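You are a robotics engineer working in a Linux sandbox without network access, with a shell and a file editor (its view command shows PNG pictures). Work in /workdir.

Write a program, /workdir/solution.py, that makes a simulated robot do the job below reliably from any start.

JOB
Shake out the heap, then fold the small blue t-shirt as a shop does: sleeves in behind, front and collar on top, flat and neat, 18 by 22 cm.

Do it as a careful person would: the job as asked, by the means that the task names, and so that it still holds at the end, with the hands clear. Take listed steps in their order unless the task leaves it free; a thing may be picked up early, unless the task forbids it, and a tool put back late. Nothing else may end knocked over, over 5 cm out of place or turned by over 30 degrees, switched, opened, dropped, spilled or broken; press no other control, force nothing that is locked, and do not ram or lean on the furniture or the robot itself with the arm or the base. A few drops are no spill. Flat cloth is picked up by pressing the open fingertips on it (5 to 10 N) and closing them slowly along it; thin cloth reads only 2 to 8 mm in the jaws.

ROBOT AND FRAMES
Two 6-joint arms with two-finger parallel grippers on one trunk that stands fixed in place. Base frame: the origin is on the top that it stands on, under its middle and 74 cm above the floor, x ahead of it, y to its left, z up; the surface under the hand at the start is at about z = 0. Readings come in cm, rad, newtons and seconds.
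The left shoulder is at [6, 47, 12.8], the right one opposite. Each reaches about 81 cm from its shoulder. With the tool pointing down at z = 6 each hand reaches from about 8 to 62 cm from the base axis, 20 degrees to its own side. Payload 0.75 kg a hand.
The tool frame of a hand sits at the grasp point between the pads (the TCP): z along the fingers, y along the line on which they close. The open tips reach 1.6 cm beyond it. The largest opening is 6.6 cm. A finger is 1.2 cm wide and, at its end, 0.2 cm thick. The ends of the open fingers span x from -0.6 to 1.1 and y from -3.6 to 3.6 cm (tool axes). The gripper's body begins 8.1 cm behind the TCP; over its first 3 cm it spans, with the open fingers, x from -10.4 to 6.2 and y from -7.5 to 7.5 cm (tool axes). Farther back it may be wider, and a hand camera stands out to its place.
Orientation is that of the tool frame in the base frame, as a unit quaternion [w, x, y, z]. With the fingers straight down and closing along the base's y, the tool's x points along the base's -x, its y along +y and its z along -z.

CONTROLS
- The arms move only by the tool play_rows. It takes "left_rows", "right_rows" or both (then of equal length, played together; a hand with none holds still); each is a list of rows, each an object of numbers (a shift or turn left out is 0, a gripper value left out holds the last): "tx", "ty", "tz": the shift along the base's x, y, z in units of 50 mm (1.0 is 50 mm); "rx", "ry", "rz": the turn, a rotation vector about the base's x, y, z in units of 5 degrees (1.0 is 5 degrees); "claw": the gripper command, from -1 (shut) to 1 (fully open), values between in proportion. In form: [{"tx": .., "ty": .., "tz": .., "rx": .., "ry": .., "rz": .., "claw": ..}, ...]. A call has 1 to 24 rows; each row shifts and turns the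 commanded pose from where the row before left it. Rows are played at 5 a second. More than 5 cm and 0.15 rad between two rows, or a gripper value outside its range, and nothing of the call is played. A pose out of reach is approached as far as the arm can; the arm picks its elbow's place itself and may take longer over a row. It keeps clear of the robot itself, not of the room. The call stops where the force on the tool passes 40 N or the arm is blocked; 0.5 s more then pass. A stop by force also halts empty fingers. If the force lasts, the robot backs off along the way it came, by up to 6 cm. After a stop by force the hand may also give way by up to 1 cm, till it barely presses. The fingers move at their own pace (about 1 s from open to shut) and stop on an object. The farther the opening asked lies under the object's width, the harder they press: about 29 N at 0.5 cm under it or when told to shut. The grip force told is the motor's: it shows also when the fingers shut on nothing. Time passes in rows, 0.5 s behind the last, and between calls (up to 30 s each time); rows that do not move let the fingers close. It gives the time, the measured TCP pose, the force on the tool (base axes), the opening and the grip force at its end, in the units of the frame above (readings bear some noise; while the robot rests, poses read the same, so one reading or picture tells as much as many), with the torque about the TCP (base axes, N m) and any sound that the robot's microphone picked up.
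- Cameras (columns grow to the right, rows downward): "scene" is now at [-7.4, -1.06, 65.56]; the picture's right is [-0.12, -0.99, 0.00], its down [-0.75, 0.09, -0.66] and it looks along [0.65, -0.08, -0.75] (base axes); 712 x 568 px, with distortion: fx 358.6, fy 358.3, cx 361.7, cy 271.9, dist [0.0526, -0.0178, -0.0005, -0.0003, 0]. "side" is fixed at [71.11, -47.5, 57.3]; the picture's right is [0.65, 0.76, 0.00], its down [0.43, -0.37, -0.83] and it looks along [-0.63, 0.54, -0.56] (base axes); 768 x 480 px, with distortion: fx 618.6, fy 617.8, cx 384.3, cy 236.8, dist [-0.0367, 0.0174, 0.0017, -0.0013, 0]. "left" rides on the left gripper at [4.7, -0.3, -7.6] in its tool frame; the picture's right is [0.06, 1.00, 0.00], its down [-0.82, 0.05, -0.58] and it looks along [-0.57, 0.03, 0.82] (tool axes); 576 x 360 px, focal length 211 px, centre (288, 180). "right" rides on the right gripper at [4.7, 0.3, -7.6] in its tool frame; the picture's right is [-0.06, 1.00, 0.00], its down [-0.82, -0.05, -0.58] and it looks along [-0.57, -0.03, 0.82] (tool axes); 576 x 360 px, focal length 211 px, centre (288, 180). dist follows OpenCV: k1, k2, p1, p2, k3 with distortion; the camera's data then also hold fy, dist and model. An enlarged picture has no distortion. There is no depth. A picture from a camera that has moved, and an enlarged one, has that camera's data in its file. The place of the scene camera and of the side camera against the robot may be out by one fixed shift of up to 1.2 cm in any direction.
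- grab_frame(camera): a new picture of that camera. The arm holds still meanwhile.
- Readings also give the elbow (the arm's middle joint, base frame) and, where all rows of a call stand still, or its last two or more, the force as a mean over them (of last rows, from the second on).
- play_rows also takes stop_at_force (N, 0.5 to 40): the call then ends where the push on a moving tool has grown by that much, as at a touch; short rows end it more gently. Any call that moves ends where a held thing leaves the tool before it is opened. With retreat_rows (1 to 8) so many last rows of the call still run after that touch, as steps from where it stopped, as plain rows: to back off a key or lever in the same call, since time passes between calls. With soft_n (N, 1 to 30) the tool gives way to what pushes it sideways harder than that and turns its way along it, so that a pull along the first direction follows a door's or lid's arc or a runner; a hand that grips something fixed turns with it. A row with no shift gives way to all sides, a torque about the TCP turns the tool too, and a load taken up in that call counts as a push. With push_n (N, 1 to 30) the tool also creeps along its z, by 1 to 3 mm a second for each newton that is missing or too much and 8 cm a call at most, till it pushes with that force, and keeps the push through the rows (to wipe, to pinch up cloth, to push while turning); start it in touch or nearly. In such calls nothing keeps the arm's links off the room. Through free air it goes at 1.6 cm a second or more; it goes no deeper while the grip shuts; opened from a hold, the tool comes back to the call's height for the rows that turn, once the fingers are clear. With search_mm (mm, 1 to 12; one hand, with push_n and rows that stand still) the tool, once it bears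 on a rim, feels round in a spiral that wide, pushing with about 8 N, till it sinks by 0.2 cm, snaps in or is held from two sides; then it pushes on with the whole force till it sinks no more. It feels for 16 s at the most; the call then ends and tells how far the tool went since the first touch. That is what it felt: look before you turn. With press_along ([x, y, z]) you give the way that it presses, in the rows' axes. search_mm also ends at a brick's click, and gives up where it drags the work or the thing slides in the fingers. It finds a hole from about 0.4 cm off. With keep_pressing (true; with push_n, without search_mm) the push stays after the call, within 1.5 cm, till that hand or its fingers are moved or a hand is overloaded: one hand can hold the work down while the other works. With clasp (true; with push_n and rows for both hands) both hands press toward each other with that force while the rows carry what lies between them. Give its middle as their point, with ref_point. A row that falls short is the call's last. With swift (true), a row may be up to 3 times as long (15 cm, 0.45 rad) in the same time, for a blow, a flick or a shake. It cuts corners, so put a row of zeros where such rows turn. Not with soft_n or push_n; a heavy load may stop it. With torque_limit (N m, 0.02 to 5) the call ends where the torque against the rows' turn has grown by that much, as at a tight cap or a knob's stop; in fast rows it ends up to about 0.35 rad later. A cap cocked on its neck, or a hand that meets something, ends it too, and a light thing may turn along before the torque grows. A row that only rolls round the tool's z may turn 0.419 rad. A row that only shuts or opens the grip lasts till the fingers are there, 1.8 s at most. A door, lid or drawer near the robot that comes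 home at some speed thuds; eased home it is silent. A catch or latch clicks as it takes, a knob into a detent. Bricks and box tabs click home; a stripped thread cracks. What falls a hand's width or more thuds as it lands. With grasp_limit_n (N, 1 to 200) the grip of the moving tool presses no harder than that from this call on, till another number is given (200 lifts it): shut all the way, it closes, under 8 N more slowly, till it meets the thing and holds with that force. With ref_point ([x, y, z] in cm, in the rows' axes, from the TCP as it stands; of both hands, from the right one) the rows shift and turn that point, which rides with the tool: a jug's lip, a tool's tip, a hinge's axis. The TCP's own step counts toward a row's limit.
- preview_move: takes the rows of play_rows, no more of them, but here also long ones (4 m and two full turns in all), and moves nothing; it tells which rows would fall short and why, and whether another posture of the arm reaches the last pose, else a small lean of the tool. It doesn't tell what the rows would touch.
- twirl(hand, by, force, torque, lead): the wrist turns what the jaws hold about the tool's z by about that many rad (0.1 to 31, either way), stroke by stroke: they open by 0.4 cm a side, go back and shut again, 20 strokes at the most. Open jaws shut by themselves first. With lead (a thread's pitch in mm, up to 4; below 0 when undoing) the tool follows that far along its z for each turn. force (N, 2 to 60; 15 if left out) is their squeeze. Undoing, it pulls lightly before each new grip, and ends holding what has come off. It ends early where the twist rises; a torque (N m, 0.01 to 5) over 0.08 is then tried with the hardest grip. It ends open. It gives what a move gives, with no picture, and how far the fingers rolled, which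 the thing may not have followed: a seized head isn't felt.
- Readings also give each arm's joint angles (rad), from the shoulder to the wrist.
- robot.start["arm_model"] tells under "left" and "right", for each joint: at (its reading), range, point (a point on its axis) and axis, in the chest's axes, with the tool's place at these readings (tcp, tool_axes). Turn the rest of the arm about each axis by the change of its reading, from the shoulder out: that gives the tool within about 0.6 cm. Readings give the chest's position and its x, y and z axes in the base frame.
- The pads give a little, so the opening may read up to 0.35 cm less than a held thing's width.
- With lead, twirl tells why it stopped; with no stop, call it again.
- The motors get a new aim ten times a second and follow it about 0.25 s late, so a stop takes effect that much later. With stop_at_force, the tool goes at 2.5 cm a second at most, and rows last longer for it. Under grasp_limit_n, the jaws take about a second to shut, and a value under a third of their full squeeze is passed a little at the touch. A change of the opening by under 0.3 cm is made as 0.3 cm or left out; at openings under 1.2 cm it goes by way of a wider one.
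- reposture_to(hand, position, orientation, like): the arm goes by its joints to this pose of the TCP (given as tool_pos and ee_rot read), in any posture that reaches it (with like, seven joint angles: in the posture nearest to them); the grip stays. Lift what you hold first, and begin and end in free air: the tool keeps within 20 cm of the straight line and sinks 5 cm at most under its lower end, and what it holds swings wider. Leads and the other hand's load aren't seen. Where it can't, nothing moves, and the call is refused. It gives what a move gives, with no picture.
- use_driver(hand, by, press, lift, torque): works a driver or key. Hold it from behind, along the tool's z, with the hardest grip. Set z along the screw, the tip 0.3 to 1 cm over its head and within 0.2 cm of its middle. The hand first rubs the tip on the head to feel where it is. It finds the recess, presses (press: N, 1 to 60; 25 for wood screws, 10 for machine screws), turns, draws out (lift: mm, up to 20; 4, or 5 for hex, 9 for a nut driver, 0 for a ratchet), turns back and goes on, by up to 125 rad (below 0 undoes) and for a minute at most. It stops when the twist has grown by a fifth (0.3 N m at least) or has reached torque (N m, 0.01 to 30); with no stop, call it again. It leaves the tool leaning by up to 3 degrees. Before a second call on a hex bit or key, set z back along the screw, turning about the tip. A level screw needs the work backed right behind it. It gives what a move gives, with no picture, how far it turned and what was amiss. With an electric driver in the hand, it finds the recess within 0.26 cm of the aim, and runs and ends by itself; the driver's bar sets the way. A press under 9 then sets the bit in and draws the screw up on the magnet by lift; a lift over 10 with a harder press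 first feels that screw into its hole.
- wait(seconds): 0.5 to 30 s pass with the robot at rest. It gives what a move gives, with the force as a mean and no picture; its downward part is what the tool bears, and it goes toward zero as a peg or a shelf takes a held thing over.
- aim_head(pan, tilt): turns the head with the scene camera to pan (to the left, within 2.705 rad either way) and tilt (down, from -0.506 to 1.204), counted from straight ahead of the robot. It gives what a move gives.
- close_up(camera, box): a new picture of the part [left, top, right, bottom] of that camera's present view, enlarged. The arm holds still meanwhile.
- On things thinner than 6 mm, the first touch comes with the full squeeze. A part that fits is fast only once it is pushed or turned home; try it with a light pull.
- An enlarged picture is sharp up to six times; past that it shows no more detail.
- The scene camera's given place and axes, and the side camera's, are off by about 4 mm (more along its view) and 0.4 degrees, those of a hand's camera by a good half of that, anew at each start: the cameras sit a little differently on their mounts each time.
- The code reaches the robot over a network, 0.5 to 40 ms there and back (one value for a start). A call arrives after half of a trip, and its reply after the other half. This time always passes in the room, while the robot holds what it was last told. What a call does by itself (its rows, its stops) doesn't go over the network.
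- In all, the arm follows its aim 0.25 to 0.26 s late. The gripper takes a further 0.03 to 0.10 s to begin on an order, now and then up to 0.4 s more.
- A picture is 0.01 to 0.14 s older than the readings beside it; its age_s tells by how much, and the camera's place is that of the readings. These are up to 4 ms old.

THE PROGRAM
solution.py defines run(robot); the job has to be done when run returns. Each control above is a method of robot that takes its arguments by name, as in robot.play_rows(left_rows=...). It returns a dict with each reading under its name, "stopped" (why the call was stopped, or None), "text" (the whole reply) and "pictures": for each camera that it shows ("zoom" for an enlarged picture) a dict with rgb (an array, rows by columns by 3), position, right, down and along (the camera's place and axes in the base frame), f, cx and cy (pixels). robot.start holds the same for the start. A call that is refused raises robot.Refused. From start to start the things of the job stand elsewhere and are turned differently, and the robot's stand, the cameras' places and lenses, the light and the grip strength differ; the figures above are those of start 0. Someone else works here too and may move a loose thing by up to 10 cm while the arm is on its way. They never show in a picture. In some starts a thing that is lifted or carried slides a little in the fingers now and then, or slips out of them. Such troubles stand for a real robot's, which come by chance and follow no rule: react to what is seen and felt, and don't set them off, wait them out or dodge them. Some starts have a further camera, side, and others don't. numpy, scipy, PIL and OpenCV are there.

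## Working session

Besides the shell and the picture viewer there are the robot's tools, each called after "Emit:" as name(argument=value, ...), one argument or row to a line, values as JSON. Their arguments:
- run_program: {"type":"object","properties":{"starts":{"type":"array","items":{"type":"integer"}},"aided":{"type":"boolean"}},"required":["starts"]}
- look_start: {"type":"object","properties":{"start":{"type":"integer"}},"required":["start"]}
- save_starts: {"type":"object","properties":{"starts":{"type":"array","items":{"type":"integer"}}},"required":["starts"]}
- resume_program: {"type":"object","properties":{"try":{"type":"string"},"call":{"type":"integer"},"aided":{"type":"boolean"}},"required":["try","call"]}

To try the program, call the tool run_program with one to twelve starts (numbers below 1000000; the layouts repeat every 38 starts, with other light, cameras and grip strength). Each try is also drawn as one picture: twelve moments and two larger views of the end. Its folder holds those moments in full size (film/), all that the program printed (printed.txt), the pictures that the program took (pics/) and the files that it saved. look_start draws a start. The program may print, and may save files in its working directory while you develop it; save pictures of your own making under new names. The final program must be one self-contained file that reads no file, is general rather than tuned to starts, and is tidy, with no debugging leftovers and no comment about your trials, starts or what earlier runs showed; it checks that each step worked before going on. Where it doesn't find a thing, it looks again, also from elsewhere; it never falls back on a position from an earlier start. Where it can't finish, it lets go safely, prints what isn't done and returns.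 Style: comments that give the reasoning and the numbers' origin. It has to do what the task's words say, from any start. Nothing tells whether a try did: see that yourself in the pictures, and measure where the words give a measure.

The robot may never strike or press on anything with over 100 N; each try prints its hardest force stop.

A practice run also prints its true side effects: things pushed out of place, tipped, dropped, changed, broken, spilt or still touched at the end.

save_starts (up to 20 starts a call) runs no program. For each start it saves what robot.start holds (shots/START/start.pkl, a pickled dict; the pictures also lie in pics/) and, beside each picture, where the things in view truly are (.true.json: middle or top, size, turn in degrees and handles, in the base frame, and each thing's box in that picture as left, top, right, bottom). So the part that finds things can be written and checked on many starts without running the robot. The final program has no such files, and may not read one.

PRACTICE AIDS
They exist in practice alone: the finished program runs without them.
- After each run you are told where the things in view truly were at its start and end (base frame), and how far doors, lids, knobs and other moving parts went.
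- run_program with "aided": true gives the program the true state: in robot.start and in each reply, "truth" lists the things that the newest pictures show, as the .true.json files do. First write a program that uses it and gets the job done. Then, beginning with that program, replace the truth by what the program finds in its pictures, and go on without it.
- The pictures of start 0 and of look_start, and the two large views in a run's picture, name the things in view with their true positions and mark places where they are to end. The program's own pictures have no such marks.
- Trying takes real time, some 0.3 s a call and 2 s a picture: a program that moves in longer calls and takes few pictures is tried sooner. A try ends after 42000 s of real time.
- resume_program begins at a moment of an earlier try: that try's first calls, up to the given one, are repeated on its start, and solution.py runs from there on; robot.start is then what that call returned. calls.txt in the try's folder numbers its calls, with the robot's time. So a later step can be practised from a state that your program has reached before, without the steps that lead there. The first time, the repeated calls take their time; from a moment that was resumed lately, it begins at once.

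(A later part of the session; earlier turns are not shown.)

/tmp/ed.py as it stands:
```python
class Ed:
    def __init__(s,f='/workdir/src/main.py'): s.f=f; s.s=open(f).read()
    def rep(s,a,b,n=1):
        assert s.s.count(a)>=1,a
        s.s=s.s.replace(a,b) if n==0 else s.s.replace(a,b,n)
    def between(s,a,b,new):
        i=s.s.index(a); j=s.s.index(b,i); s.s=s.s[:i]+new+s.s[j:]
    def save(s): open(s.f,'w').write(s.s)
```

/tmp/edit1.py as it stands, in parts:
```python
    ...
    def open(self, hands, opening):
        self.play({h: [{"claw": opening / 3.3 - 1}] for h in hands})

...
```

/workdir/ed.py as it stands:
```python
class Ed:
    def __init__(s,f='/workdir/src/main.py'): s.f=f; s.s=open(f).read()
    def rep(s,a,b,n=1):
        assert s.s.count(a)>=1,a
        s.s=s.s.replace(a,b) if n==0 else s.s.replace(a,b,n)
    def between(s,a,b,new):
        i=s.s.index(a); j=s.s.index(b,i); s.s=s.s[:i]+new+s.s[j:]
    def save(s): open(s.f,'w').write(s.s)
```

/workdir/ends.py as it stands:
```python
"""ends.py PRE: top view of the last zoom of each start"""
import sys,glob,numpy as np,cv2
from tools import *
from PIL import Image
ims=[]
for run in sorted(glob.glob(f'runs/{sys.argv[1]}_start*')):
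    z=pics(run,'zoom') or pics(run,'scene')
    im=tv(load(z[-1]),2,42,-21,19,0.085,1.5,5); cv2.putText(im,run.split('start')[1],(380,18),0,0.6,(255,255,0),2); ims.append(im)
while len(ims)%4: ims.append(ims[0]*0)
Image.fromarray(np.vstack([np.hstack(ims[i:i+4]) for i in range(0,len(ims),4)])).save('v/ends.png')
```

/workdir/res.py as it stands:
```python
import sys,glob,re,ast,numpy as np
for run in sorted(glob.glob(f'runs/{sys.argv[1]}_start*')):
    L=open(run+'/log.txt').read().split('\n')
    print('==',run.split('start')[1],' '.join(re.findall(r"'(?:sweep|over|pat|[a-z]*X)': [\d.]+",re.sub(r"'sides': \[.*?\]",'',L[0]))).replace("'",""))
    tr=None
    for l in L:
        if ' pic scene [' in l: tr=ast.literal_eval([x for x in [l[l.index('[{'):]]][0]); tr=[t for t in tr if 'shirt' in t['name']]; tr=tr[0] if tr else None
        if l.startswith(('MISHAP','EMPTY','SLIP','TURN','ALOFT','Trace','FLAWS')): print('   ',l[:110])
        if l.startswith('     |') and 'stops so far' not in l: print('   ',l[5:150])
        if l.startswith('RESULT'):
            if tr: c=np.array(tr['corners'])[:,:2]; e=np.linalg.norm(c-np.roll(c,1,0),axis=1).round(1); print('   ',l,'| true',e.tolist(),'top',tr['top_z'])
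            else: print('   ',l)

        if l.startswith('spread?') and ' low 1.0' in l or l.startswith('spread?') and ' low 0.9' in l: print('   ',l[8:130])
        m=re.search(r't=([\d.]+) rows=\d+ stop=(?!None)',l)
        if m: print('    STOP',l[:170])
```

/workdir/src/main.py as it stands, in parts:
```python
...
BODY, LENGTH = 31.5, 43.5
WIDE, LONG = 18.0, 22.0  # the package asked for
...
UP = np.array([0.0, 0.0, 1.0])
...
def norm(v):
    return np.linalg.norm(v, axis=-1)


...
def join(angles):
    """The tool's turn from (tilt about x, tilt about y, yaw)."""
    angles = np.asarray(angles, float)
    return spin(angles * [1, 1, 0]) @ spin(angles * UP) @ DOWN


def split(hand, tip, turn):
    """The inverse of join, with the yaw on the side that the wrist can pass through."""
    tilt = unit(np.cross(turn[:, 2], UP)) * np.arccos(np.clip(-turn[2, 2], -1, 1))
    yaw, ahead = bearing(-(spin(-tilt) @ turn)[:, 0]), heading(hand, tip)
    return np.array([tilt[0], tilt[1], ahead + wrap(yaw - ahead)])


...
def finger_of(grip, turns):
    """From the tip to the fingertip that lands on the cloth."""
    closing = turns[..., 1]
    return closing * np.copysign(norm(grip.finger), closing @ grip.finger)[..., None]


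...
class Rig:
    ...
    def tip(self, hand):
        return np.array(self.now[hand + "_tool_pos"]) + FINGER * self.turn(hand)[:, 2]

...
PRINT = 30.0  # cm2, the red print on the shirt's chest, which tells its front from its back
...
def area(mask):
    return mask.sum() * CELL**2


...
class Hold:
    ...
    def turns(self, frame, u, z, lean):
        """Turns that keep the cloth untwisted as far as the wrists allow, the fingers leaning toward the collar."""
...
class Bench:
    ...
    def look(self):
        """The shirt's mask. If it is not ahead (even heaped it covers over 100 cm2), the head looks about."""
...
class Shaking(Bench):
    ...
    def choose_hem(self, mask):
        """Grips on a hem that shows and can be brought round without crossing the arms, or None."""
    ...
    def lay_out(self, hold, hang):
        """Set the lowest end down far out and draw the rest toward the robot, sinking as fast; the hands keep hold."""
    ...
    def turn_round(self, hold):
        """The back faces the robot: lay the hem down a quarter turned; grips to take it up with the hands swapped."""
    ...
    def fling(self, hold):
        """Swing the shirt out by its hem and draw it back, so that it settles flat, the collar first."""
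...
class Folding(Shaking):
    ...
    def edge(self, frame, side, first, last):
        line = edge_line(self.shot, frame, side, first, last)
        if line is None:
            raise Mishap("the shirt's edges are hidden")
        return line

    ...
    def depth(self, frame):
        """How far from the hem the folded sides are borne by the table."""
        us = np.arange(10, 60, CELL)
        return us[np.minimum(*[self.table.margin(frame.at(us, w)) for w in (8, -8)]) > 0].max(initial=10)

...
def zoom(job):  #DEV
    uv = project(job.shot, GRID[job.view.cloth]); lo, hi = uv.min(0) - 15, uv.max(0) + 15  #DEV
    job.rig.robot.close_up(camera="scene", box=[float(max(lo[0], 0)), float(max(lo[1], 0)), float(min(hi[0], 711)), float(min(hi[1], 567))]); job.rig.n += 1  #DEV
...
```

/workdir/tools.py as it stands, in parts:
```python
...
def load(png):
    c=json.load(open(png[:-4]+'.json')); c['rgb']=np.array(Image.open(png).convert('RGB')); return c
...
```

```bash
cd /workdir && cat > hangfeat.py <<'EOF'
import pickle,numpy as np
D=[d for d in pickle.load(open('hangset.pkl','rb')) if d['last']]
ws=np.arange(-30,30,.2)
rows=[]
for d in D:
    c,f=d['cloth'],d['front']
    if not c.any(): continue
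    drops=np.arange(len(c))*.2-2
    r=np.flatnonzero(c.any(1)); L=drops[r[-1]]
    hh=sorted(n for _,n in d['lab'])==['H1','H2']
    off=max(x for x,_ in d['lab'])
    fa=f.sum()*.04
    if fa>3:
        y,x=np.nonzero(f); fw=ws[x].mean(); fd=drops[y].mean(); sx=ws[x].std(); sy=drops[y].std()
    else: fw=fd=sx=sy=np.nan
    # symmetry
    sym=(c&c[:,::-1]).sum()/c.sum()
    low=c[(drops>L-8)]
    lw=low.sum()*.04/8
    lowc=ws[np.nonzero(low)[1]].mean()
    l4=c[(drops>L-4)].sum()*.04/4
    rows.append((hh,d['byhem'],off,d['span'],L,fa,fw,fd,sx,sy,sym,lw,lowc,l4,c.sum()*.04,d['run'],'+'.join(n for _,n in d['lab'])))
pickle.dump(rows,open('hangfeat.pkl','wb'))
import sys
def show(sel):
    for r in rows:
        if sel(r): print(int(r[0]),int(r[1]),*['%5.1f'%x for x in r[2:10]],'%.2f'%r[10],*['%5.1f'%x for x in r[11:15]],r[15],r[16])
if __name__=='__main__':
    print('hh by off span L fa fw fd sx sy sym lw lowc l4 area')
    print('-- true, regrasp'); show(lambda r:r[0] and not r[1])
    print('-- false byhem'); show(lambda r:not r[0] and r[1])
    A=np.array([r[2:15] for r in rows if r[0] and r[1]],float)
    print('-- true byhem',len(A)); 
    for p in (0,2,5,50,95,98,100): print(p,np.round(np.nanpercentile(A,p,axis=0),2))
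EOF
python3 hangfeat.py
```

```text
hh by off span L fa fw fd sx sy sym lw lowc l4 area
-- true, regrasp
1 0   5.0  28.2  38.0  36.6   5.4  14.0   1.9   2.1 0.78  11.6  -6.4   6.9 926.3 009_start94 H2+H1
1 0   2.0  22.4  43.6  30.6   1.4  27.1   3.4   2.6 0.86  10.1   5.4   3.3 933.2 010_start127 H2+H1
1 0   2.0  23.9  40.6   0.0   nan   nan   nan   nan 0.41   2.3 -16.0   1.5 533.4 012_start212 H2+H1
1 0   2.0  27.3  42.6  26.4  -0.2  25.2   2.3   1.0 0.95  19.9  -0.4   8.0 1213.8 013_start275 H2+H1
1 0   6.0  10.9  39.8  30.8   1.2  23.8   2.4   1.4 0.91  13.0  -1.1  10.4 543.9 013_start283 H2+H1
1 0   2.0  26.1  39.8  25.7  -1.0  25.2   2.3   1.2 0.85  15.6   0.5   7.2 988.0 016_start300 H2+H1
1 0   6.0  17.4  32.2  45.5  -4.3  10.5   1.6   2.8 0.82   8.5   1.9   6.5 531.8 016_start333 H2+H1
1 0   3.0  18.4  47.6  43.6  -3.1  27.2   2.5   1.6 0.89  17.3  -2.7  10.7 1206.8 017_start341 H2+H1
1 0   3.0  22.9  43.8  31.2   0.7  25.4   2.4   1.2 0.90  14.2   3.7   6.3 1070.4 017_start355 H2+H1
1 0   2.0  22.8  44.2  37.8   1.7  25.4   2.5   1.7 0.94  19.4  -0.2  13.2 1082.9 017_start355 H2+H1
1 0   3.0  23.1  40.2   1.3   nan   nan   nan   nan 0.69  18.3   4.7  13.8 839.0 017_start355 H2+H1
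1 0   3.0  21.5  41.6  36.6   3.4  20.4   3.0   2.3 0.89   9.4   4.3   4.4 850.9 017_start402 H2+H1
-- false byhem
0 1   1.0  26.8  49.0   0.0   nan   nan   nan   nan 0.85  10.5   1.7   7.8 1397.4 009_start76 H2+C1
0 1   2.0  27.6  46.4  33.1   6.9  21.3   2.0   3.2 0.88   9.9   9.9   6.5 1401.3 009_start76 C1+H2
0 1   7.0  29.3  48.6   0.0   nan   nan   nan   nan 0.83  13.3  -0.7   8.6 1371.9 009_start77 C1+N
0 1   5.0  29.4  46.2  30.5   4.3  11.0   2.3   1.3 0.85   4.3   6.5   1.7 1192.3 009_start77 N+C1
0 1   3.0  26.2  41.2   0.0   nan   nan   nan   nan 0.60   8.3 -10.4   4.7 840.1 009_start83 N+H2
0 1   3.0  31.7  29.6   2.9   nan   nan   nan   nan 0.88  21.6  -1.6  11.0 843.0 009_start83 H2+N
0 1   5.0  34.1  25.6  10.2   6.5   9.0   1.4   0.9 0.84  15.1   1.3   5.7 687.5 009_start93 N+H2
0 1   7.0  31.0  48.2   0.0   nan   nan   nan   nan 0.86   5.8   2.1   3.6 1099.2 009_start93 C2+H1
0 1   6.0  30.3  46.8   1.5   nan   nan   nan   nan 0.85   5.6  -5.2   3.0 1164.6 009_start93 H1+C2
0 1   3.0  29.3  48.6   0.0   nan   nan   nan   nan 0.86   7.2   5.8   3.8 1355.9 009_start94 N+C2
0 1   5.0  29.4  48.8  34.1  -6.5  14.3   2.5   1.8 0.77  15.4  -9.0  11.8 1452.3 009_start94 C2+N
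0 1  10.0  29.6  29.8   0.0   nan   nan   nan   nan 0.84  18.9  -0.7  11.4 821.6 010_start129 H2+C1
0 1   6.0  26.4  41.6  34.0  -1.2  21.5   1.3   2.5 0.81  11.8   2.3   8.0 1081.8 017_start345 H1+C2
0 1   7.0  29.2  38.0   0.0   nan   nan   nan   nan 0.83   7.8   3.5   4.2 981.1 017_start345 H1+C2
0 1   6.0  28.9  41.4   0.0   nan   nan   nan   nan 0.90  14.4  -2.7  10.1 1070.4 017_start345 C2+H1
0 1   6.0  29.6  43.0  13.6  -1.6  20.3   0.7   2.6 0.78   8.0   4.4   4.7 1112.0 017_start345 H1+C2
0 1   4.0  28.1  39.4  26.2  -1.4  20.0   0.9   3.0 0.78   8.3   3.3   4.8 997.3 017_start345 H1+C2
0 1  12.0  22.6  23.0   0.0   nan   nan   nan   nan 0.69  16.2  -5.6  11.8 547.9 017_start345 H2+N
-- true byhem 122
0 [ 1.0000e+00  2.1100e+01  3.7400e+01  0.0000e+00 -6.4600e+00  2.0220e+01
  1.5500e+00  1.0100e+00  7.6000e-01  2.9000e+00 -1.1440e+01  1.0800e+00
  9.1112e+02]
2 [ 1.00000e+00  2.40700e+01  3.84000e+01  0.00000e+00 -3.10000e+00
  2.22700e+01  2.08000e+00  1.11000e+00  8.00000e-01  7.18000e+00
 -5.23000e+00  2.69000e+00  1.01649e+03]
5 [ 1.00000e+00  2.57000e+01  3.88100e+01  0.00000e+00 -2.56000e+00
  2.28000e+01  2.33000e+00  1.14000e+00  8.50000e-01  1.20200e+01
 -4.42000e+00  4.14000e+00  1.05715e+03]
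50 [ 2.00000e+00  2.89000e+01  4.27000e+01  3.35200e+01 -4.20000e-01
  2.44700e+01  2.53000e+00  1.36000e+00  9.20000e-01  2.44000e+01
  2.90000e-01  1.39800e+01  1.28764e+03]
95 [3.00000e+00 3.04000e+01 4.75900e+01 4.25800e+01 1.52000e+00 2.64800e+01
 3.66000e+00 2.63000e+00 9.70000e-01 3.17800e+01 4.62000e+00 2.50900e+01
 1.48267e+03]
98 [3.00000e+00 3.12500e+01 4.78000e+01 4.43700e+01 1.74000e+00 2.68500e+01
 4.12000e+00 3.10000e+00 9.70000e-01 3.26500e+01 5.69000e+00 2.59100e+01
 1.51796e+03]
100 [7.00000e+00 3.55000e+01 4.80000e+01 4.97600e+01 2.04000e+00 3.17100e+01
 4.50000e+00 3.21000e+00 9.70000e-01 3.28900e+01 1.01300e+01 3.01900e+01
 1.58684e+03]
```

```bash
cd /workdir && cat > hangcls.py <<'EOF'
import pickle,numpy as np
rows=pickle.load(open('hangfeat.pkl','rb'))
def show(sel):
    for r in rows:
        if sel(r): print(int(r[0]),int(r[1]),*['%5.1f'%x for x in r[2:10]],'%.2f'%r[10],*['%5.1f'%x for x in r[11:15]],r[15],r[16])
print('hh by off span L fa fw fd sx sy sym lw lowc l4 area')
fishy=lambda r:r[5]>15 and abs(r[6])<4 and r[7]>22 and r[8]>r[9]
print('-- false but fishy'); show(lambda r:not r[0] and r[5]>10 and abs(r[6])<6 and r[7]>20)
print('-- true byhem with fish, not fishy'); show(lambda r:r[0] and r[1] and r[5]>7.5 and not fishy(r))
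print('-- true byhem no fish'); show(lambda r:r[0] and r[1] and r[5]<=7.5)
print('-- false no fish, wide bottom'); show(lambda r:not r[0] and r[5]<=7.5 and r[11]>15 and r[4]>35)
EOF
python3 hangcls.py
```

```text
hh by off span L fa fw fd sx sy sym lw lowc l4 area
-- false but fishy
0 0   2.0  29.5  48.0  39.3  -3.1  20.2   1.4   2.6 0.84   9.9  -1.5   7.5 1196.5 013_start279 H1+C2
0 0   2.0  29.4  45.8  40.3   1.7  20.9   1.5   2.7 0.91   9.4  -1.0   5.6 1089.3 016_start312 C1+H2
0 0   5.0  28.6  48.0  46.4  -4.5  21.3   1.4   3.0 0.83  12.3  -2.5  10.0 1197.5 016_start322 H1+C2
0 0   2.0  26.2  47.6  48.5   4.9  22.9   1.5   3.3 0.83  12.4   5.5  11.8 1225.4 016_start333 C1+H2
0 1   6.0  26.4  41.6  34.0  -1.2  21.5   1.3   2.5 0.81  11.8   2.3   8.0 1081.8 017_start345 H1+C2
0 1   6.0  29.6  43.0  13.6  -1.6  20.3   0.7   2.6 0.78   8.0   4.4   4.7 1112.0 017_start345 H1+C2
0 0   3.0  30.7  47.0  36.5  -2.9  21.0   1.3   3.7 0.86  12.3  -5.0   9.0 1396.8 017_start402 H1+C2
-- true byhem with fish, not fishy
1 1   3.0  26.6  39.0  39.5  -0.6  24.5   3.2   3.2 0.97  21.5  -0.8  10.4 1085.9 012_start207 H2+H1
1 1   2.0  35.5  39.4  33.0   1.5  21.7   2.5   1.3 0.84  12.1   4.5   3.3 1117.0 013_start288 H2+H1
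1 1   7.0  28.5  43.2  33.8  -6.5  23.5   2.1   1.9 0.88  12.0   4.2   6.7 950.0 017_start359 H2+H1
1 1   3.0  28.7  37.4  28.8  -4.4  20.2   2.4   1.6 0.78  19.0  -4.4   8.3 1009.0 017_start359 H2+H1
-- true byhem no fish
1 1   1.0  29.6  44.0   0.0   nan   nan   nan   nan 0.97  26.2  -1.3  14.5 1429.7 010_start123 H1+H2
1 1   1.0  29.4  43.0   0.3   nan   nan   nan   nan 0.95  26.7  -1.5  14.6 1378.0 010_start128 H1+H2
1 1   2.0  28.4  44.8   0.6   nan   nan   nan   nan 0.96  31.3  -1.3  22.4 1472.5 012_start193 H1+H2
1 1   2.0  26.4  39.4   0.0   nan   nan   nan   nan 0.90  20.2  -1.4  12.3 1163.8 012_start199 H1+H2
1 1   2.0  25.7  40.8   0.0   nan   nan   nan   nan 0.95  22.4  -0.5  14.2 1182.0 012_start199 H1+H2
1 1   2.0  25.2  42.8   0.0   nan   nan   nan   nan 0.87  16.2  -3.2  12.3 1149.5 012_start199 H1+H2
1 1   1.0  29.8  41.8   0.2   nan   nan   nan   nan 0.96  24.8   0.4  12.0 1313.8 012_start203 H1+H2
1 1   1.0  28.5  41.2   0.2   nan   nan   nan   nan 0.93  26.2  -1.4  17.7 1226.6 012_start207 H1+H2
1 1   2.0  28.3  43.8   0.0   nan   nan   nan   nan 0.95  24.7  -2.0  16.8 1381.9 012_start217 H1+H2
1 1   1.0  29.2  43.0   0.0   nan   nan   nan   nan 0.95  24.2   1.3  12.4 1338.5 012_start217 H1+H2
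1 1   2.0  28.0  47.0   0.0   nan   nan   nan   nan 0.91  22.5  -1.1   9.6 1448.2 013_start262 H1+H2
1 1   1.0  29.1  47.6   0.0   nan   nan   nan   nan 0.92  20.4  -5.1  12.4 1496.0 013_start265 H1+H2
1 1   2.0  22.1  46.0   0.0   nan   nan   nan   nan 0.77   6.4 -11.4   2.2 911.1 013_start265 H2+H1
1 1   1.0  28.6  46.4   0.0   nan   nan   nan   nan 0.94  27.7   1.9  18.1 1411.0 013_start271 H1+H2
1 1   2.0  28.0  45.8   0.0   nan   nan   nan   nan 0.95  19.8  -2.7   6.2 1370.2 013_start273 H1+H2
1 1   2.0  26.4  45.4   0.3   nan   nan   nan   nan 0.96  21.3   1.1  10.5 1373.6 013_start283 H1+H2
1 1   1.0  29.9  45.0   0.0   nan   nan   nan   nan 0.93  26.4  -1.3  15.2 1387.8 013_start288 H1+H2
1 1   1.0  27.9  41.6   0.0   nan   nan   nan   nan 0.91  25.7  -2.3  16.9 1264.7 016_start300 H1+H2
1 1   2.0  29.1  46.0   0.1   nan   nan   nan   nan 0.95  20.5   0.0  10.2 1286.4 016_start303 H1+H2
1 1   1.0  28.4  40.6   0.0   nan   nan   nan   nan 0.89  29.3  -0.9  21.2 1303.7 016_start308 H1+H2
1 1   3.0  21.1  47.8   0.0   nan   nan   nan   nan 0.93  15.9  -4.1   7.3 1152.3 016_start312 H1+H2
1 1   2.0  29.0  43.4   0.4   nan   nan   nan   nan 0.92  24.5  -3.9  15.9 1391.0 016_start316 H1+H2
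1 1   1.0  27.2  41.8   0.0   nan   nan   nan   nan 0.97  32.3  -0.5  26.7 1320.9 016_start321 H1+H2
1 1   1.0  28.9  47.6   0.0   nan   nan   nan   nan 0.95  18.2  -0.3   5.0 1431.2 017_start346 H1+H2
1 1   2.0  27.3  41.6   0.0   nan   nan   nan   nan 0.84  30.9   3.1  25.1 1306.0 017_start351 H1+H2
1 1   1.0  29.9  45.0   0.0   nan   nan   nan   nan 0.91  22.1  -1.2   8.3 1374.8 017_start363 H1+H2
-- false no fish, wide bottom
0 0   4.0  32.0  44.6   0.0   nan   nan   nan   nan 0.78  24.9  -6.4  20.2 1347.4 009_start85 C1+C2
0 0   2.0  37.3  36.0   0.0   nan   nan   nan   nan 0.82  22.1  -1.8  13.9 977.4 009_start86 C1+C2
0 0   2.0  35.4  39.0   0.3   nan   nan   nan   nan 0.86  20.5   3.9  14.8 1059.2 009_start88 H1+C1
0 0   3.0  40.6  36.8   0.9   nan   nan   nan   nan 0.88  26.5   1.2  20.4 1130.4 010_start114 C1+C2
0 0   1.0  43.8  37.6   0.0   nan   nan   nan   nan 0.88  21.8   3.3  12.9 1150.1 010_start120 C1+C2
0 0   2.0  42.1  37.8   0.0   nan   nan   nan   nan 0.91  30.1  -1.9  27.7 1177.6 010_start121 C1+C2
0 0   2.0  42.5  37.6   0.0   nan   nan   nan   nan 0.88  21.7  -2.9  12.7 1160.5 011_start159 C1+C2
0 0   2.0  40.4  37.4   0.0   nan   nan   nan   nan 0.94  26.6   0.3  21.3 1130.1 011_start164 C1+C2
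0 0   7.0  31.3  35.2   0.2   nan   nan   nan   nan 0.65  19.6  -2.8  13.2 824.5 011_start176 C1+C2
0 0   2.0  37.8  36.6   0.0   nan   nan   nan   nan 0.61  20.9  -9.9   8.9 1088.9 011_start180 C1+C2
0 0   2.0  44.2  36.4   0.9   nan   nan   nan   nan 0.94  28.7   0.1  25.4 1165.0 011_start188 C1+C2
0 0   2.0  32.2  37.6   0.2   nan   nan   nan   nan 0.68  18.3   2.1  13.8 1020.2 012_start193 C2+H2
0 0   3.0  38.2  36.0   3.1  14.8  10.0   0.9   0.8 0.69  18.8  -5.1   9.1 1071.2 012_start193 C1+C2
0 0   6.0  30.3  35.2   0.0   nan   nan   nan   nan 0.78  19.0  -1.1  14.2 756.6 012_start198 C2+H2
0 0   2.0  44.4  36.8   0.0   nan   nan   nan   nan 0.85  18.4  -4.0   6.8 1099.1 012_start198 C1+C2
0 0   1.0  30.3  41.8   3.8 -15.2  15.2   2.3   5.2 0.83  16.3  -5.1  13.2 1016.8 012_start207 C2+H2
0 0   2.0  41.1  36.6   0.0   nan   nan   nan   nan 0.86  21.7  -1.4  16.9 1020.9 012_start227 C2+H2
0 0   2.0  27.6  36.0   0.0   nan   nan   nan   nan 0.61  15.3   1.5  11.1 849.7 012_start227 C2+H2
0 0   1.0  43.1  37.8   0.0   nan   nan   nan   nan 0.91  23.6   0.5  15.5 1111.1 012_start250 C1+C2
0 0   8.0  37.0  36.2   0.0   nan   nan   nan   nan 0.67  25.8  -5.1  18.3 1065.8 013_start262 C1+C2
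0 0   1.0  42.6  36.6   0.0   nan   nan   nan   nan 0.85  16.9  -5.8  11.6 1041.4 013_start262 C2+H2
0 0   2.0  42.7  39.6   0.0   nan   nan   nan   nan 0.84  20.5  -4.9  15.4 1203.0 013_start265 C2+H2
0 0   5.0  34.6  36.4   0.0   nan   nan   nan   nan 0.90  17.9  -1.8  15.5 797.2 013_start273 C2+H2
0 0   2.0  25.4  43.0   4.1 -16.6  19.0   0.4   0.9 0.74  15.5  -8.7  11.5 1038.9 013_start283 C2+H2
0 0   6.0  39.3  40.8   0.5   nan   nan   nan   nan 0.82  20.2   0.9  10.3 1311.8 013_start283 C1+C2
0 0   2.0  40.9  38.2   0.0   nan   nan   nan   nan 0.85  24.6  -1.3  20.5 1221.4 013_start288 C2+H2
0 0   6.0  18.7  35.4   1.5   nan   nan   nan   nan 0.81  16.9  -1.5   6.8 759.2 016_start306 N+C2
0 0   5.0  38.4  35.2   0.0   nan   nan   nan   nan 0.72  20.2  -3.6  10.1 1026.6 016_start306 C1+C2
0 0   1.0  42.0  35.2   0.4   nan   nan   nan   nan 0.89  26.1  -0.6  21.7 1000.4 016_start306 C1+C2
0 0   8.0  18.9  36.0   0.0   nan   nan   nan   nan 0.85  16.6  -2.4  10.7 850.9 016_start308 N+C2
0 0   2.0  39.3  36.2   6.4   0.3   9.8   1.9   0.6 0.88  17.2  -3.6  10.2 966.3 016_start308 C2+C1
0 0   2.0  42.0  38.0   0.0   nan   nan   nan   nan 0.92  24.2   1.1  17.2 1151.8 016_start312 C1+C2
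0 0   2.0  39.4  37.2   6.4   1.5  10.8   2.1   0.4 0.82  26.7   2.9  22.6 1100.6 016_start321 C2+C1
0 0   1.0  40.1  37.2   0.0   nan   nan   nan   nan 0.68  27.5  -7.9  21.9 1188.2 016_start322 C1+C2
0 0   1.0  35.0  41.4   0.0   nan   nan   nan   nan 0.92  21.5  -1.7  14.3 1088.6 016_start326 C1+C2
0 0   2.0  36.0  37.6   0.0   nan   nan   nan   nan 0.92  28.2   0.6  24.1 1137.3 016_start326 C1+C2
0 0   2.0  39.0  36.0   0.4   nan   nan   nan   nan 0.77  29.9  -4.7  26.7 1097.0 016_start326 C1+C2
0 0   8.0  19.4  39.6   0.0   nan   nan   nan   nan 0.82  15.2   0.1   7.8 945.4 017_start341 N+C2
0 0   2.0  42.6  36.6   0.0   nan   nan   nan   nan 0.91  24.3  -0.2  17.2 1146.8 017_start344 C1+C2
0 0   2.0  42.6  37.8   0.6   nan   nan   nan   nan 0.94  27.1  -0.6  22.1 1138.0 017_start355 C1+C2
0 0   1.0  38.6  39.0   1.1   nan   nan   nan   nan 0.88  22.2  -3.5  13.7 1122.8 017_start359 C1+C2
0 0   2.0  36.1  36.8   0.0   nan   nan   nan   nan 0.86  17.8  -4.2  14.2 983.2 017_start363 C2+H2
0 0   3.0  41.7  36.6   0.0   nan   nan   nan   nan 0.86  17.5   2.0  13.2 1034.7 017_start363 H1+C1
0 0   1.0  43.6  36.8   0.0   nan   nan   nan   nan 0.85  31.7   2.8  29.6 1157.0 017_start364 C1+C2
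0 0   1.0  30.0  47.6   0.0   nan   nan   nan   nan 0.72  16.0   9.2  14.8 1389.4 017_start364 C2+H1
0 0   4.0  32.1  45.8   0.8   nan   nan   nan   nan 0.83  15.9   7.1  10.7 1174.7 017_start402 C1+C2
0 0   2.0  43.5  37.8   0.2   nan   nan   nan   nan 0.83  15.9   6.4  11.7 1071.7 017_start402 H1+C1
```

```bash
cd /workdir && grep -n "realign\|EMPTY\|across\|RESULT\|^pinch" runs/017_start363/log.txt | tail -12 | cut -c1-200; python3 - <<'EOF'
import glob,re,ast,numpy as np
# change of the realign shift between a first try and the retry
out=[]
for f in sorted(glob.glob('runs/01[0-7]_start*/log.txt')):
    L=open(f).read().split('\n'); last={}; emp=set()
    for l in L:
        if l.startswith('pinch'): last={}; emp=set()
        if l.startswith('realign'):
            h=l.split()[1]; v=[np.array(ast.literal_eval(t)) for t in re.findall(r'\[.*?\]',l)]
            if h in last: out.append(np.r_[v[1][:2]-last[h][:2],float(l.split()[-1])])
            last[h]=v[1]
out=np.array(out); print(len(out)); print(np.percentile(np.linalg.norm(out[:,:2],axis=1),[10,50,75,90,100]))
EOF
```

```text
317:realign left [43.09, 17.86, 0.0] [0.2, -0.2, 0.0] 0.92
319:realign right [13.39, 13.35, 0.0] [0.2, -0.2, 0.0] 0.92
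336:pinch {'right': [45.3, -21.7], 'left': [13.2, -17.2]} cost 0
342:realign right [45.27, -21.67, 0.0] [-0.4, 0.2, 0.0] 0.9
344:realign left [13.2, -17.24, 0.0] [0.2, -0.4, 0.0] 0.92
361:pinch {'left': [50.7, 4.0], 'right': [51.1, -9.8]} cost 0
367:realign left [50.74, 3.97, 0.0] [-0.4, 0.6, 0.0] 0.93
369:realign right [51.06, -9.83, 0.0] [0.0, -0.4, 0.0] 0.87
373:EMPTY ['right']
377:realign right [51.06, -9.83, 0.0] [1.0, -0.6, 0.0] 0.9
381:across: length 43.59 spots [[38.42, 5.67], [37.63, -6.39]] part 0.6 pull 4.46 hem [10.19, -3.86, 0.0]
411:RESULT 19.57 22.57 fill 0.92 fish 29.56 post 10.27
14
[0.3179899  0.95711555 3.91705473 4.72472849 5.21536192]
```

```bash
cd /workdir && python3 - <<'EOF'
import pickle,numpy as np
rows=pickle.load(open('hangfeat.pkl','rb'))
for w,dd,r_ in ((5,19.5,.75),(4,21,.8),(5,18,.7),(7,18,.75)):
    f=lambda r:r[5]>7.5 and abs(r[6])<w and r[7]>dd and r[8]>r_*r[9] and r[4]>35 and r[3]>19.5
    print(w,dd,r_,'true byhem',sum(f(r) for r in rows if r[0] and r[1] and r[5]>7.5),'/',sum(1 for r in rows if r[0] and r[1] and r[5]>7.5),'true regrasp',sum(f(r) for r in rows if r[0] and not r[1]),'false',[(r[15],r[16],np.round(r[3:10],1).tolist()) for r in rows if not r[0] and f(r)])
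EOF
```

```text
5 19.5 0.75 true byhem 95 / 96 true regrasp 6 false []
4 21 0.8 true byhem 94 / 96 true regrasp 5 false []
5 18 0.7 true byhem 95 / 96 true regrasp 6 false [('012_start198', 'H2+C2', [37.2, 35.8, 36.0, -3.7, 18.5, 2.1, 2.2])]
7 18 0.75 true byhem 96 / 96 true regrasp 6 false [('012_start198', 'H2+C2', [37.2, 35.8, 36.0, -3.7, 18.5, 2.1, 2.2])]
```

```bash
cd /workdir && cp src/main.py src/main_017.py && python3 - <<'EOF'
from ed import Ed
e=Ed()
e.rep('Hang = namedtuple("Hang", "sag length aside front")',
'''# sag: of the upper edge; length, aside: where the lowest end is; front: the print shows; square: as from the hem.
Hang = namedtuple("Hang", "sag length aside front square")''')
e.rep('''        """How the cloth hangs: the sag of its upper edge, its lowest end's depth and place, the print's area."""''',
'''        """How the cloth hangs from the hands."""''')
e.rep('''            return Hang(0.0, LENGTH, 0.0, 0.0)
        return Hang(drops[centre.argmax()], drops[rows[-1]], ws[view.cloth[rows[-1]]].mean(), area(view.front))
''','''            return Hang(0.0, LENGTH, 0.0, False, False)
        length, front = drops[rows[-1]], area(view.front) > PRINT / 4
        if front:  # below the hem the print lies level, in the middle and 25 cm down; below a side it stands on end
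            down, across = np.nonzero(view.front)
            square = abs(ws[across].mean()) < 5 and drops[down].mean() > 19.5 and across.std() > 0.75 * down.std()
        else:  # the shoulders make a lower end of half the body's width or more, a cuff or a corner a pointed one
            square = area(view.cloth[drops > length - 8]) / 8 > BODY / 2 - 1
        # The grips and the shoulders' curl may take up to a fifth of the length.
        return Hang(drops[centre.argmax()], length, ws[view.cloth[rows[-1]]].mean(), front,
                    square and length > 0.8 * LENGTH)
''')
e.rep('"fish", hang.front)  #DEV','"fish", hang.front, "square", hang.square)  #DEV')
e.rep('''            # It was the hem if the hands are the body's width apart and about the whole length hangs from them.
            if hem and hold.span > BODY - 7 and hang.length > LENGTH - 8.5:
                if hang.front > PRINT / 4:
                    self.fling(hold)
                    break
                hem = self.turn_round(hold)
                continue
            self.lay_out(hold, hang)
            mask = self.look()
            zoom(self)  #DEV
            hem = self.choose_hem(mask)
            if hem is None:
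''','''            if hang.square and hold.span > 0.6 * BODY:
                if hang.front:
                    self.fling(hold)
                    break
                if hem:  # only then, since from behind a shirt held by its cuffs looks much the same
                    hem = self.turn_round(hold)
                    continue
            self.lay_out(hold, hang)
            mask = self.look(least=20)  # the hands may hide most of it
            zoom(self)  #DEV
            hem = None if hem else self.choose_hem(mask)  # an edge that only looked like the hem would show again
            if hem is None:
''')
e.rep('''    def look(self):
        """The shirt's mask. If it is not ahead (even heaped it covers over 100 cm2), the head looks about."""''',
'''    def look(self, least=100):
        """The shirt's mask; even heaped it covers over 100 cm2. If it is not ahead, the head looks about."""''')
e.rep('if area(self.view.cloth) > 100:','if area(self.view.cloth) > least:')
# first shift is the hand's error
e.rep('''        aims, shifts, empty = dict(grips), dict.fromkeys(grips, np.zeros(3)), list(grips)
''','''        aims, shifts, errors, empty = dict(grips), dict.fromkeys(grips, np.zeros(3)), {}, list(grips)
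''')
e.rep('''                aims[h] = grip._replace(point''','''                errors.setdefault(h, shifts[h])  # what a later shift adds is cloth that the missed pinch has pushed
                aims[h] = grip._replace(point''')
e.rep('finger_of(aims[h], turns[h]) - shifts[h], shifts[h] + rig.tip(h)[2] * UP)','finger_of(aims[h], turns[h]) - shifts[h], errors[h] + rig.tip(h)[2] * UP)')
# shallow tables
e.rep('''        overhang = np.clip(LENGTH - self.depth(frame), 0, 8)
        strip = np.array([WIDE - 1.4, 0.055 - 0.008 * overhang])
''','''        strip = np.array([WIDE - 1.4, 0.055 - 0.005 * self.overhang(frame)])
''')
e.rep('''    def spread(self, mask):''','''    def overhang(self, frame):
        """How much of the shoulders, which take the shirt's last 8 cm, hangs over the table's edge."""
        return np.clip(LENGTH - self.depth(frame), 0, 8)

    def spread(self, mask):''')
e.rep('''        # Each spot goes to its mirror image, less the 0.9 cm that the round of the fold takes up. The arch is lower
        # than a half circle so that it does not tug, and the hand at the hem leans over as the cloth turns.
        arcs, wishes = {}, {}
        for h, height, onward, lean in ((near, 1.8, 0.0, 0.6), (far, 2.4, 0.9, 0.0)):
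''','''        # Each spot goes to its mirror image, less the 0.9 cm that the round of the fold takes up. The line's slant
        # puts the cuff's as much toward the collar, but a shoulder over the edge only follows a cuff drawn to the hem.
        # The arch is lower than a half circle so that it does not tug; the hand at the hem leans as the cloth turns.
        arcs, wishes = {}, {}
        for h, height, onward, lean in ((near, 1.8, 0.0, 0.6), (far, 2.4, 0.9 - 0.4 * self.overhang(frame), 0.0)):
''')
e.save()
EOF
grep -n "self.look()" src/main.py | head -20; cat src/variants.py; cat build.py
```

```text
997:        mask = self.look()
1176:        mask = self.look()
1195:        length = frame.of(GRID[self.look()])[0].max()
1243:        self.look()
1287:            mask = self.look()
globals().update(GIVE_UP=260, REDO_TILL=190)
"""build.py [final]: src/main.py (+ src/variants.py) -> solution.py"""
import sys
s=open('/workdir/src/main.py').read()
if len(sys.argv)>1:
    s=''.join(l for l in s.splitlines(True) if not l.rstrip().endswith('#DEV'))
else:
    s+='\nVARIANTS = '+repr(open('/workdir/src/variants.py').read())+'\n'
open('/workdir/solution.py','w').write(s)
```

```bash
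cd /workdir && echo "globals().update(GIVE_UP=290, REDO_TILL=150)" > src/variants.py && python3 build.py && P=runs/010_start119/pics; timeout 550 python3 fake.py $P/004_scene.png $P/087_scene.png $P/106_scene.png $P/121_scene.png $P/138_scene.png $P/153_scene.png -- $P/101_scene.png 2>&1 | tail -3; grep '!!\|Trace\|RESULT\|hang span' /tmp/log.txt | head; awk 'length>120 && !/#DEV/' src/main.py; python3 -c "print([s%38 for s in (420,458,417,455,440,478,414,403,405,407,421,425)])"
```

```text
Not done: it is not folded.
hang span 20.52 sag 6.8 length 48.4 aside 1.4 fish True square True
hang span 26.3 sag 6.8 length 48.4 aside 1.4 fish True square True
hang span 31.1 sag 6.8 length 48.4 aside 1.4 fish True square True
hang span 28.65 sag 2.4 length 44.0 aside -2.4 fish True square True
hang span 30.5 sag 2.4 length 44.0 aside -2.4 fish True square True
RESULT 20.82 20.41 fill 0.94 fish 38.44 post 7.6
hang span 22.74 sag 7.0 length 48.4 aside 1.8 fish True square True
hang span 28.36 sag 7.0 length 48.4 aside 1.8 fish True square True
hang span 33.11 sag 7.0 length 48.4 aside 1.8 fish True square True
hang span 22.74 sag 7.0 length 48.4 aside 1.8 fish True square True
[2, 2, 37, 37, 22, 22, 34, 23, 25, 27, 3, 7]
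```

Emit:
run_program(
  starts=[420,458,417,455,440,478,414,403,405,407,421,425],
  aided=true,
)

```text
start 420: the program ran to its end; ended at 292 s after 227 calls; force stops 0; side effects: none; picture: runs/018_start420/film.png
truly, at the start (base frame, cm): small blue t-shirt middle [18.6, -25.0, 2.8], its own corners (two of the hem, then the upper outer ends) [[24.2, -28.5, 0.2], [23.9, -19.3, 0.2], [21.8, -15.8, 0.1], [20.5, -34.1, 0.1]], the middle of its top edge [9.6, -20.2, 0.2], 20% lying open
truly, at the end (base frame, cm): small blue t-shirt middle [11.8, -9.1, 2.0], its own corners (two of the hem, then the upper outer ends) [[17.9, 5.6, 0.2], [14.5, -24.9, 1.2], [6.4, -29.5, 0.5], [9.8, 14.4, 0.9]], the middle of its top edge [13.3, -9.2, 1.4], 28% lying open
Not done: it is not folded.

start 458: the program ran to its end; ended at 167 s after 123 calls; force stops 0; side effects: none; picture: runs/018_start458/film.png
truly, at the start (base frame, cm): small blue t-shirt middle [18.6, -25.0, 2.8], its own corners (two of the hem, then the upper outer ends) [[24.2, -28.5, 0.2], [23.9, -19.3, 0.2], [21.8, -15.8, 0.1], [20.5, -34.1, 0.1]], the middle of its top edge [9.6, -20.2, 0.2], 20% lying open
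truly, at the end (base frame, cm): small blue t-shirt middle [21.0, -1.6, 1.4], its own corners (two of the hem, then the upper outer ends) [[14.9, -2.0, 1.3], [12.6, 3.2, 1.0], [20.1, -6.4, 1.7], [23.7, -1.0, 0.5]], the middle of its top edge [8.9, -1.0, 0.2], 27% lying open
truly, parts that move: green gift box left front ear turns from 90 (shut) to 0 (open) degrees: -0 at the start, -0 to -0 on the way, -0 at the end; green gift box front wall turns from 90 (shut) to 0 (open) degrees: 0 at the start, 0 to 0 on the way, 0 at the end; green gift box right front ear turns from 90 (shut) to 0 (open) degrees: -0 at the start, -0 to -0 on the way, -0 at the end
The shirt is shaken out and folded.

start 417: the program ran to its end; ended at 295 s after 235 calls; force stops 0; side effects: none; picture: runs/018_start417/film.png
truly, at the start (base frame, cm): small blue t-shirt middle [12.7, -24.1, 2.8], its own corners (two of the hem, then the upper outer ends) [[18.4, -27.2, 0.2], [17.5, -18.1, 0.2], [15.2, -14.8, 0.1], [15.2, -33.1, 0.1]], the middle of its top edge [3.4, -20.0, 0.2], 20% lying open
truly, at the end (base frame, cm): small blue t-shirt middle [13.9, -10.9, 0.9], its own corners (two of the hem, then the upper outer ends) [[6.6, -29.3, 2.3], [30.5, -9.6, 0.3], [5.6, 15.8, 1.3], [25.2, -28.6, 0.4]], the middle of its top edge [21.7, -3.0, 0.3], 50% lying open
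truly, parts that move: green gift box left front ear turns from 90 (shut) to 0 (open) degrees: -0 at the start, -0 to -0 on the way, -0 at the end; green gift box front wall turns from 90 (shut) to 0 (open) degrees: 0 at the start, 0 to 0 on the way, 0 at the end; green gift box right front ear turns from 90 (shut) to 0 (open) degrees: -0 at the start, -0 to -0 on the way, -0 at the end
Not done: it is not folded.

start 455: the program ran to its end; ended at 173 s after 123 calls; force stops 0; side effects: none; picture: runs/018_start455/film.png
truly, at the start (base frame, cm): small blue t-shirt middle [12.7, -24.1, 2.8], its own corners (two of the hem, then the upper outer ends) [[18.4, -27.2, 0.2], [17.5, -18.1, 0.2], [15.2, -14.8, 0.1], [15.2, -33.1, 0.1]], the middle of its top edge [3.4, -20.0, 0.2], 20% lying open
truly, at the end (base frame, cm): small blue t-shirt middle [21.6, 1.6, 1.3], its own corners (two of the hem, then the upper outer ends) [[15.1, 0.1, 1.1], [13.9, 6.5, 1.0], [18.1, -2.6, 1.9], [21.8, 1.4, 0.6]], the middle of its top edge [10.1, 1.4, 0.2], 28% lying open
truly, parts that move: green gift box left front ear turns from 90 (shut) to 0 (open) degrees: -0 at the start, -0 to -0 on the way, -0 at the end; green gift box front wall turns from 90 (shut) to 0 (open) degrees: 0 at the start, 0 to 0 on the way, 0 at the end; green gift box right front ear turns from 90 (shut) to 0 (open) degrees: -0 at the start, -0 to -0 on the way, -0 at the end
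The shirt is shaken out and folded.

start 440: the program ran to its end; ended at 193 s after 158 calls; force stops 1, the hardest at 40 N; side effects: none; picture: runs/018_start440/film.png
truly, at the start (base frame, cm): small blue t-shirt middle [14.7, -20.7, 2.8], its own corners (two of the hem, then the upper outer ends) [[21.2, -20.0, 0.2], [15.3, -13.0, 0.2], [11.5, -11.6, 0.1], [21.8, -26.7, 0.1]], the middle of its top edge [4.6, -22.5, 0.2], 20% lying open
truly, at the end (base frame, cm): small blue t-shirt middle [21.0, 3.3, 1.3], its own corners (two of the hem, then the upper outer ends) [[15.0, 4.0, 1.2], [13.5, 7.2, 0.6], [26.2, 12.8, 1.6], [24.2, -9.9, 0.1]], the middle of its top edge [7.8, 3.5, 0.2], 33% lying open
truly, parts that move: green gift box left wall top turns from 90 (shut) to 0 (open) degrees: 0 at the start, 0 to 0 on the way, 0 at the end; green gift box left inner wall turns from 90 (shut) to 0 (open) degrees: 0 at the start, 0 to 0 on the way, 0 at the end; green gift box left outer wall turns from 90 (shut) to 0 (open) degrees: -0 at the start, -0 to -0 on the way, -0 at the end; green gift box left front ear turns from 90 (shut) to 0 (open) degrees: -0 at the start, -0 to -0 on the way, -0 at the end; green gift box front wall turns from 90 (shut) to 0 (open) degrees: 0 at the start, 0 to 0 on the way, 0 at the end; green gift box right outer wall turns from 90 (shut) to 0 (open) degrees: -0 at the start, -0 to -0 on the way, -0 at the end; green gift box right front ear turns from 90 (shut) to 0 (open) degrees: -0 at the start, -0 to -0 on the way, -0 at the end; green gift box right inner wall turns from 90 (shut) to 0 (open) degrees: 0 at the start, 0 to 0 on the way, 0 at the end
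Not done: it measures 23.5 by 23.4 cm; its outline is not square.

start 478: the program ran to its end; ended at 306 s after 243 calls; force stops 0; side effects: child tee is still touched; picture: runs/018_start478/film.png
truly, at the start (base frame, cm): small blue t-shirt middle [14.7, -20.7, 2.8], its own corners (two of the hem, then the upper outer ends) [[21.2, -20.0, 0.2], [15.3, -13.0, 0.2], [11.5, -11.6, 0.1], [21.8, -26.7, 0.1]], the middle of its top edge [4.6, -22.5, 0.2], 20% lying open
truly, at the end (base frame, cm): small blue t-shirt middle [11.0, 1.5, 1.4], its own corners (two of the hem, then the upper outer ends) [[12.5, 22.5, 3.0], [8.9, 0.6, 0.1], [10.8, -23.9, 0.1], [11.0, 24.2, 0.7]], the middle of its top edge [14.3, -0.9, 0.6], 35% lying open
Not done: it is not folded; the shirt shows no free end.

start 414: the program ran to its end; ended at 256 s after 182 calls; force stops 0; side effects: none; picture: runs/018_start414/film.png
truly, at the start (base frame, cm): small blue t-shirt middle [24.5, -19.6, 2.8], its own corners (two of the hem, then the upper outer ends) [[30.1, -23.1, 0.2], [29.8, -13.9, 0.2], [27.7, -10.4, 0.1], [26.4, -28.7, 0.1]], the middle of its top edge [15.6, -14.8, 0.2], 20% lying open
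truly, at the end (base frame, cm): small blue t-shirt middle [22.2, 1.5, 1.4], its own corners (two of the hem, then the upper outer ends) [[15.1, 0.8, 0.6], [13.9, 1.4, 1.2], [21.3, -1.4, 2.0], [20.6, 6.8, 2.1]], the middle of its top edge [10.9, 1.5, 0.2], 28% lying open
The shirt is shaken out and folded.

start 403: the program ran to its end; ended at 195 s after 137 calls; force stops 0; side effects: none; picture: runs/018_start403/film.png
truly, at the start (base frame, cm): small blue t-shirt middle [22.0, -28.5, 2.8], its own corners (two of the hem, then the upper outer ends) [[27.6, -31.7, 0.2], [27.0, -22.6, 0.2], [24.8, -19.2, 0.1], [24.2, -37.5, 0.1]], the middle of its top edge [12.8, -24.0, 0.2], 20% lying open
truly, at the end (base frame, cm): small blue t-shirt middle [22.5, 3.0, 1.2], its own corners (two of the hem, then the upper outer ends) [[14.0, 2.1, 1.5], [14.8, 8.1, 0.8], [20.2, 0.5, 1.3], [22.4, 4.2, 0.5]], the middle of its top edge [12.0, 5.0, 0.2], 27% lying open
The shirt is shaken out and folded.

start 405: the program ran to its end; ended at 173 s after 125 calls; force stops 0; side effects: none; picture: runs/018_start405/film.png
truly, at the start (base frame, cm): small blue t-shirt middle [31.9, -8.1, 2.8], its own corners (two of the hem, then the upper outer ends) [[38.0, -5.7, 0.2], [30.4, -0.5, 0.2], [26.4, -0.1, 0.1], [40.3, -12.0, 0.1]], the middle of its top edge [22.7, -12.5, 0.2], 20% lying open
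truly, at the end (base frame, cm): small blue t-shirt middle [22.7, -0.6, 1.3], its own corners (two of the hem, then the upper outer ends) [[15.6, -0.7, 0.8], [15.0, 0.5, 1.6], [23.4, 7.0, 1.1], [23.3, -8.4, 1.6]], the middle of its top edge [11.8, 0.4, 0.2], 27% lying open
The shirt is shaken out and folded.

start 407: the program ran to its end; ended at 165 s after 123 calls; force stops 0; side effects: none; picture: runs/018_start407/film.png
truly, at the start (base frame, cm): small blue t-shirt middle [18.4, -12.8, 2.8], its own corners (two of the hem, then the upper outer ends) [[19.9, -19.2, 0.2], [26.1, -12.4, 0.2], [27.0, -8.4, 0.1], [13.3, -20.7, 0.1]], the middle of its top edge [15.3, -3.1, 0.2], 21% lying open
truly, at the end (base frame, cm): small blue t-shirt middle [22.6, 4.5, 1.4], its own corners (two of the hem, then the upper outer ends) [[17.5, 2.6, 0.7], [16.8, 3.0, 1.3], [23.8, 9.9, 0.9], [25.7, -3.1, 1.6]], the middle of its top edge [11.2, 3.1, 0.2], 26% lying open
The shirt is shaken out and folded.

start 421: the program ran to its end; ended at 180 s after 142 calls; force stops 0; side effects: none; picture: runs/018_start421/film.png
truly, at the start (base frame, cm): small blue t-shirt middle [33.4, 1.9, 2.8], its own corners (two of the hem, then the upper outer ends) [[38.6, 5.8, 0.2], [29.9, 8.8, 0.2], [25.9, 8.0, 0.1], [42.6, 0.4, 0.1]], the middle of its top edge [25.7, -4.9, 0.2], 21% lying open
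truly, at the end (base frame, cm): small blue t-shirt middle [23.3, -2.8, 1.3], its own corners (two of the hem, then the upper outer ends) [[16.9, -4.3, 1.3], [16.9, -3.1, 1.2], [22.7, -3.9, 1.0], [22.2, -0.2, 0.9]], the middle of its top edge [11.5, -4.0, 0.2], 27% lying open
The shirt is shaken out and folded.

start 425: the program ran to its end; ended at 175 s after 125 calls; force stops 0; side effects: none; picture: runs/018_start425/film.png
truly, at the start (base frame, cm): small blue t-shirt middle [18.8, 14.6, 2.8], its own corners (two of the hem, then the upper outer ends) [[12.3, 14.9, 0.2], [17.0, 7.1, 0.2], [20.6, 5.1, 0.1], [12.7, 21.7, 0.1]], the middle of its top edge [29.0, 14.8, 0.2], 20% lying open
truly, at the end (base frame, cm): small blue t-shirt middle [23.8, 1.0, 1.5], its own corners (two of the hem, then the upper outer ends) [[16.1, 2.3, 1.6], [17.8, 1.0, 0.5], [22.4, 6.8, 0.9], [24.7, 0.0, 1.5]], the middle of its top edge [13.1, -0.4, 0.2], 25% lying open
The shirt is shaken out and folded.
```

```bash
cd /workdir && python3 res.py 018 2>&1 | cut -c1-220 | tail -40; python3 ends.py 018
```

```text
    EMPTY ['right']
    EMPTY ['right']
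    EMPTY ['right']
    MISHAP the shirt shows no free end
    ALOFT
    ALOFT
== 421 
    [10.66, -1.8, 0.0] -0.33 width 31.54 length 44.72 low 1.0 high 1.0 sleeves [23.99, 24.4]
    RESULT 17.89 23.0 fill 0.95 fish 34.28 post 9.23 | true [19.4, 17.3, 20.8, 17.2] top 3.4
    FLAWS []
== 425 
    TURN
    [10.78, -0.17, 0.0] 3.2 width 31.51 length 45.5 low 1.0 high 1.0 sleeves [18.16, 24.55]
    RESULT 17.93 21.99 fill 0.97 fish 36.08 post 11.91 | true [17.1, 20.2, 16.4, 18.0] top 3.6
    FLAWS []
== 440 
    STOP   [90] t=106.2 rows=15 stop=stopped in row 4 (right hand): the force on the tool passed its limit at 40 N (the readings are from after the stop); the commanded pose is no
    | stopped in row 4 (right hand): the force on the tool passed its limit at 40 N (the readings are from after the stop); the commanded pose is now
    [4.92, -0.49, 0.0] 1.04 width 32.02 length 32.87 low 1.0 high 1.0 sleeves [22.14, 19.25]
    RESULT 23.53 23.39 fill 0.89 fish 30.24 post 7.4 | true [17.9, 21.0, 19.7, 18.6] top 3.9
    FLAWS ['it measures 23.5 by 23.4 cm', 'its outline is not square']
== 455 
    [5.79, 0.59, 0.0] -1.56 width 32.32 length 35.84 low 1.0 high 1.0 sleeves [22.95, 24.06]
    RESULT 18.93 22.13 fill 0.97 fish 40.24 post 9.18 | true [18.0, 20.2, 17.0, 20.4] top 3.7
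    FLAWS []
== 458 
    [5.33, 0.54, 0.0] -2.4 width 31.9 length 36.17 low 1.0 high 1.0 sleeves [24.89, 23.55]
    RESULT 18.91 21.89 fill 0.94 fish 36.76 post 8.74 | true [19.4, 20.0, 15.3, 20.0] top 3.5
    FLAWS []
== 478 
    [6.22, 0.26, 0.0] -2.61 width 32.01 length 31.31 low 1.0 high 1.0 sleeves [20.82, 21.52]
    EMPTY ['right']
    EMPTY ['right']
    EMPTY ['right']
    MISHAP the sides were not caught
    EMPTY ['right']
    EMPTY ['right']
    EMPTY ['right']
    MISHAP the shirt shows no free end
    ALOFT
```

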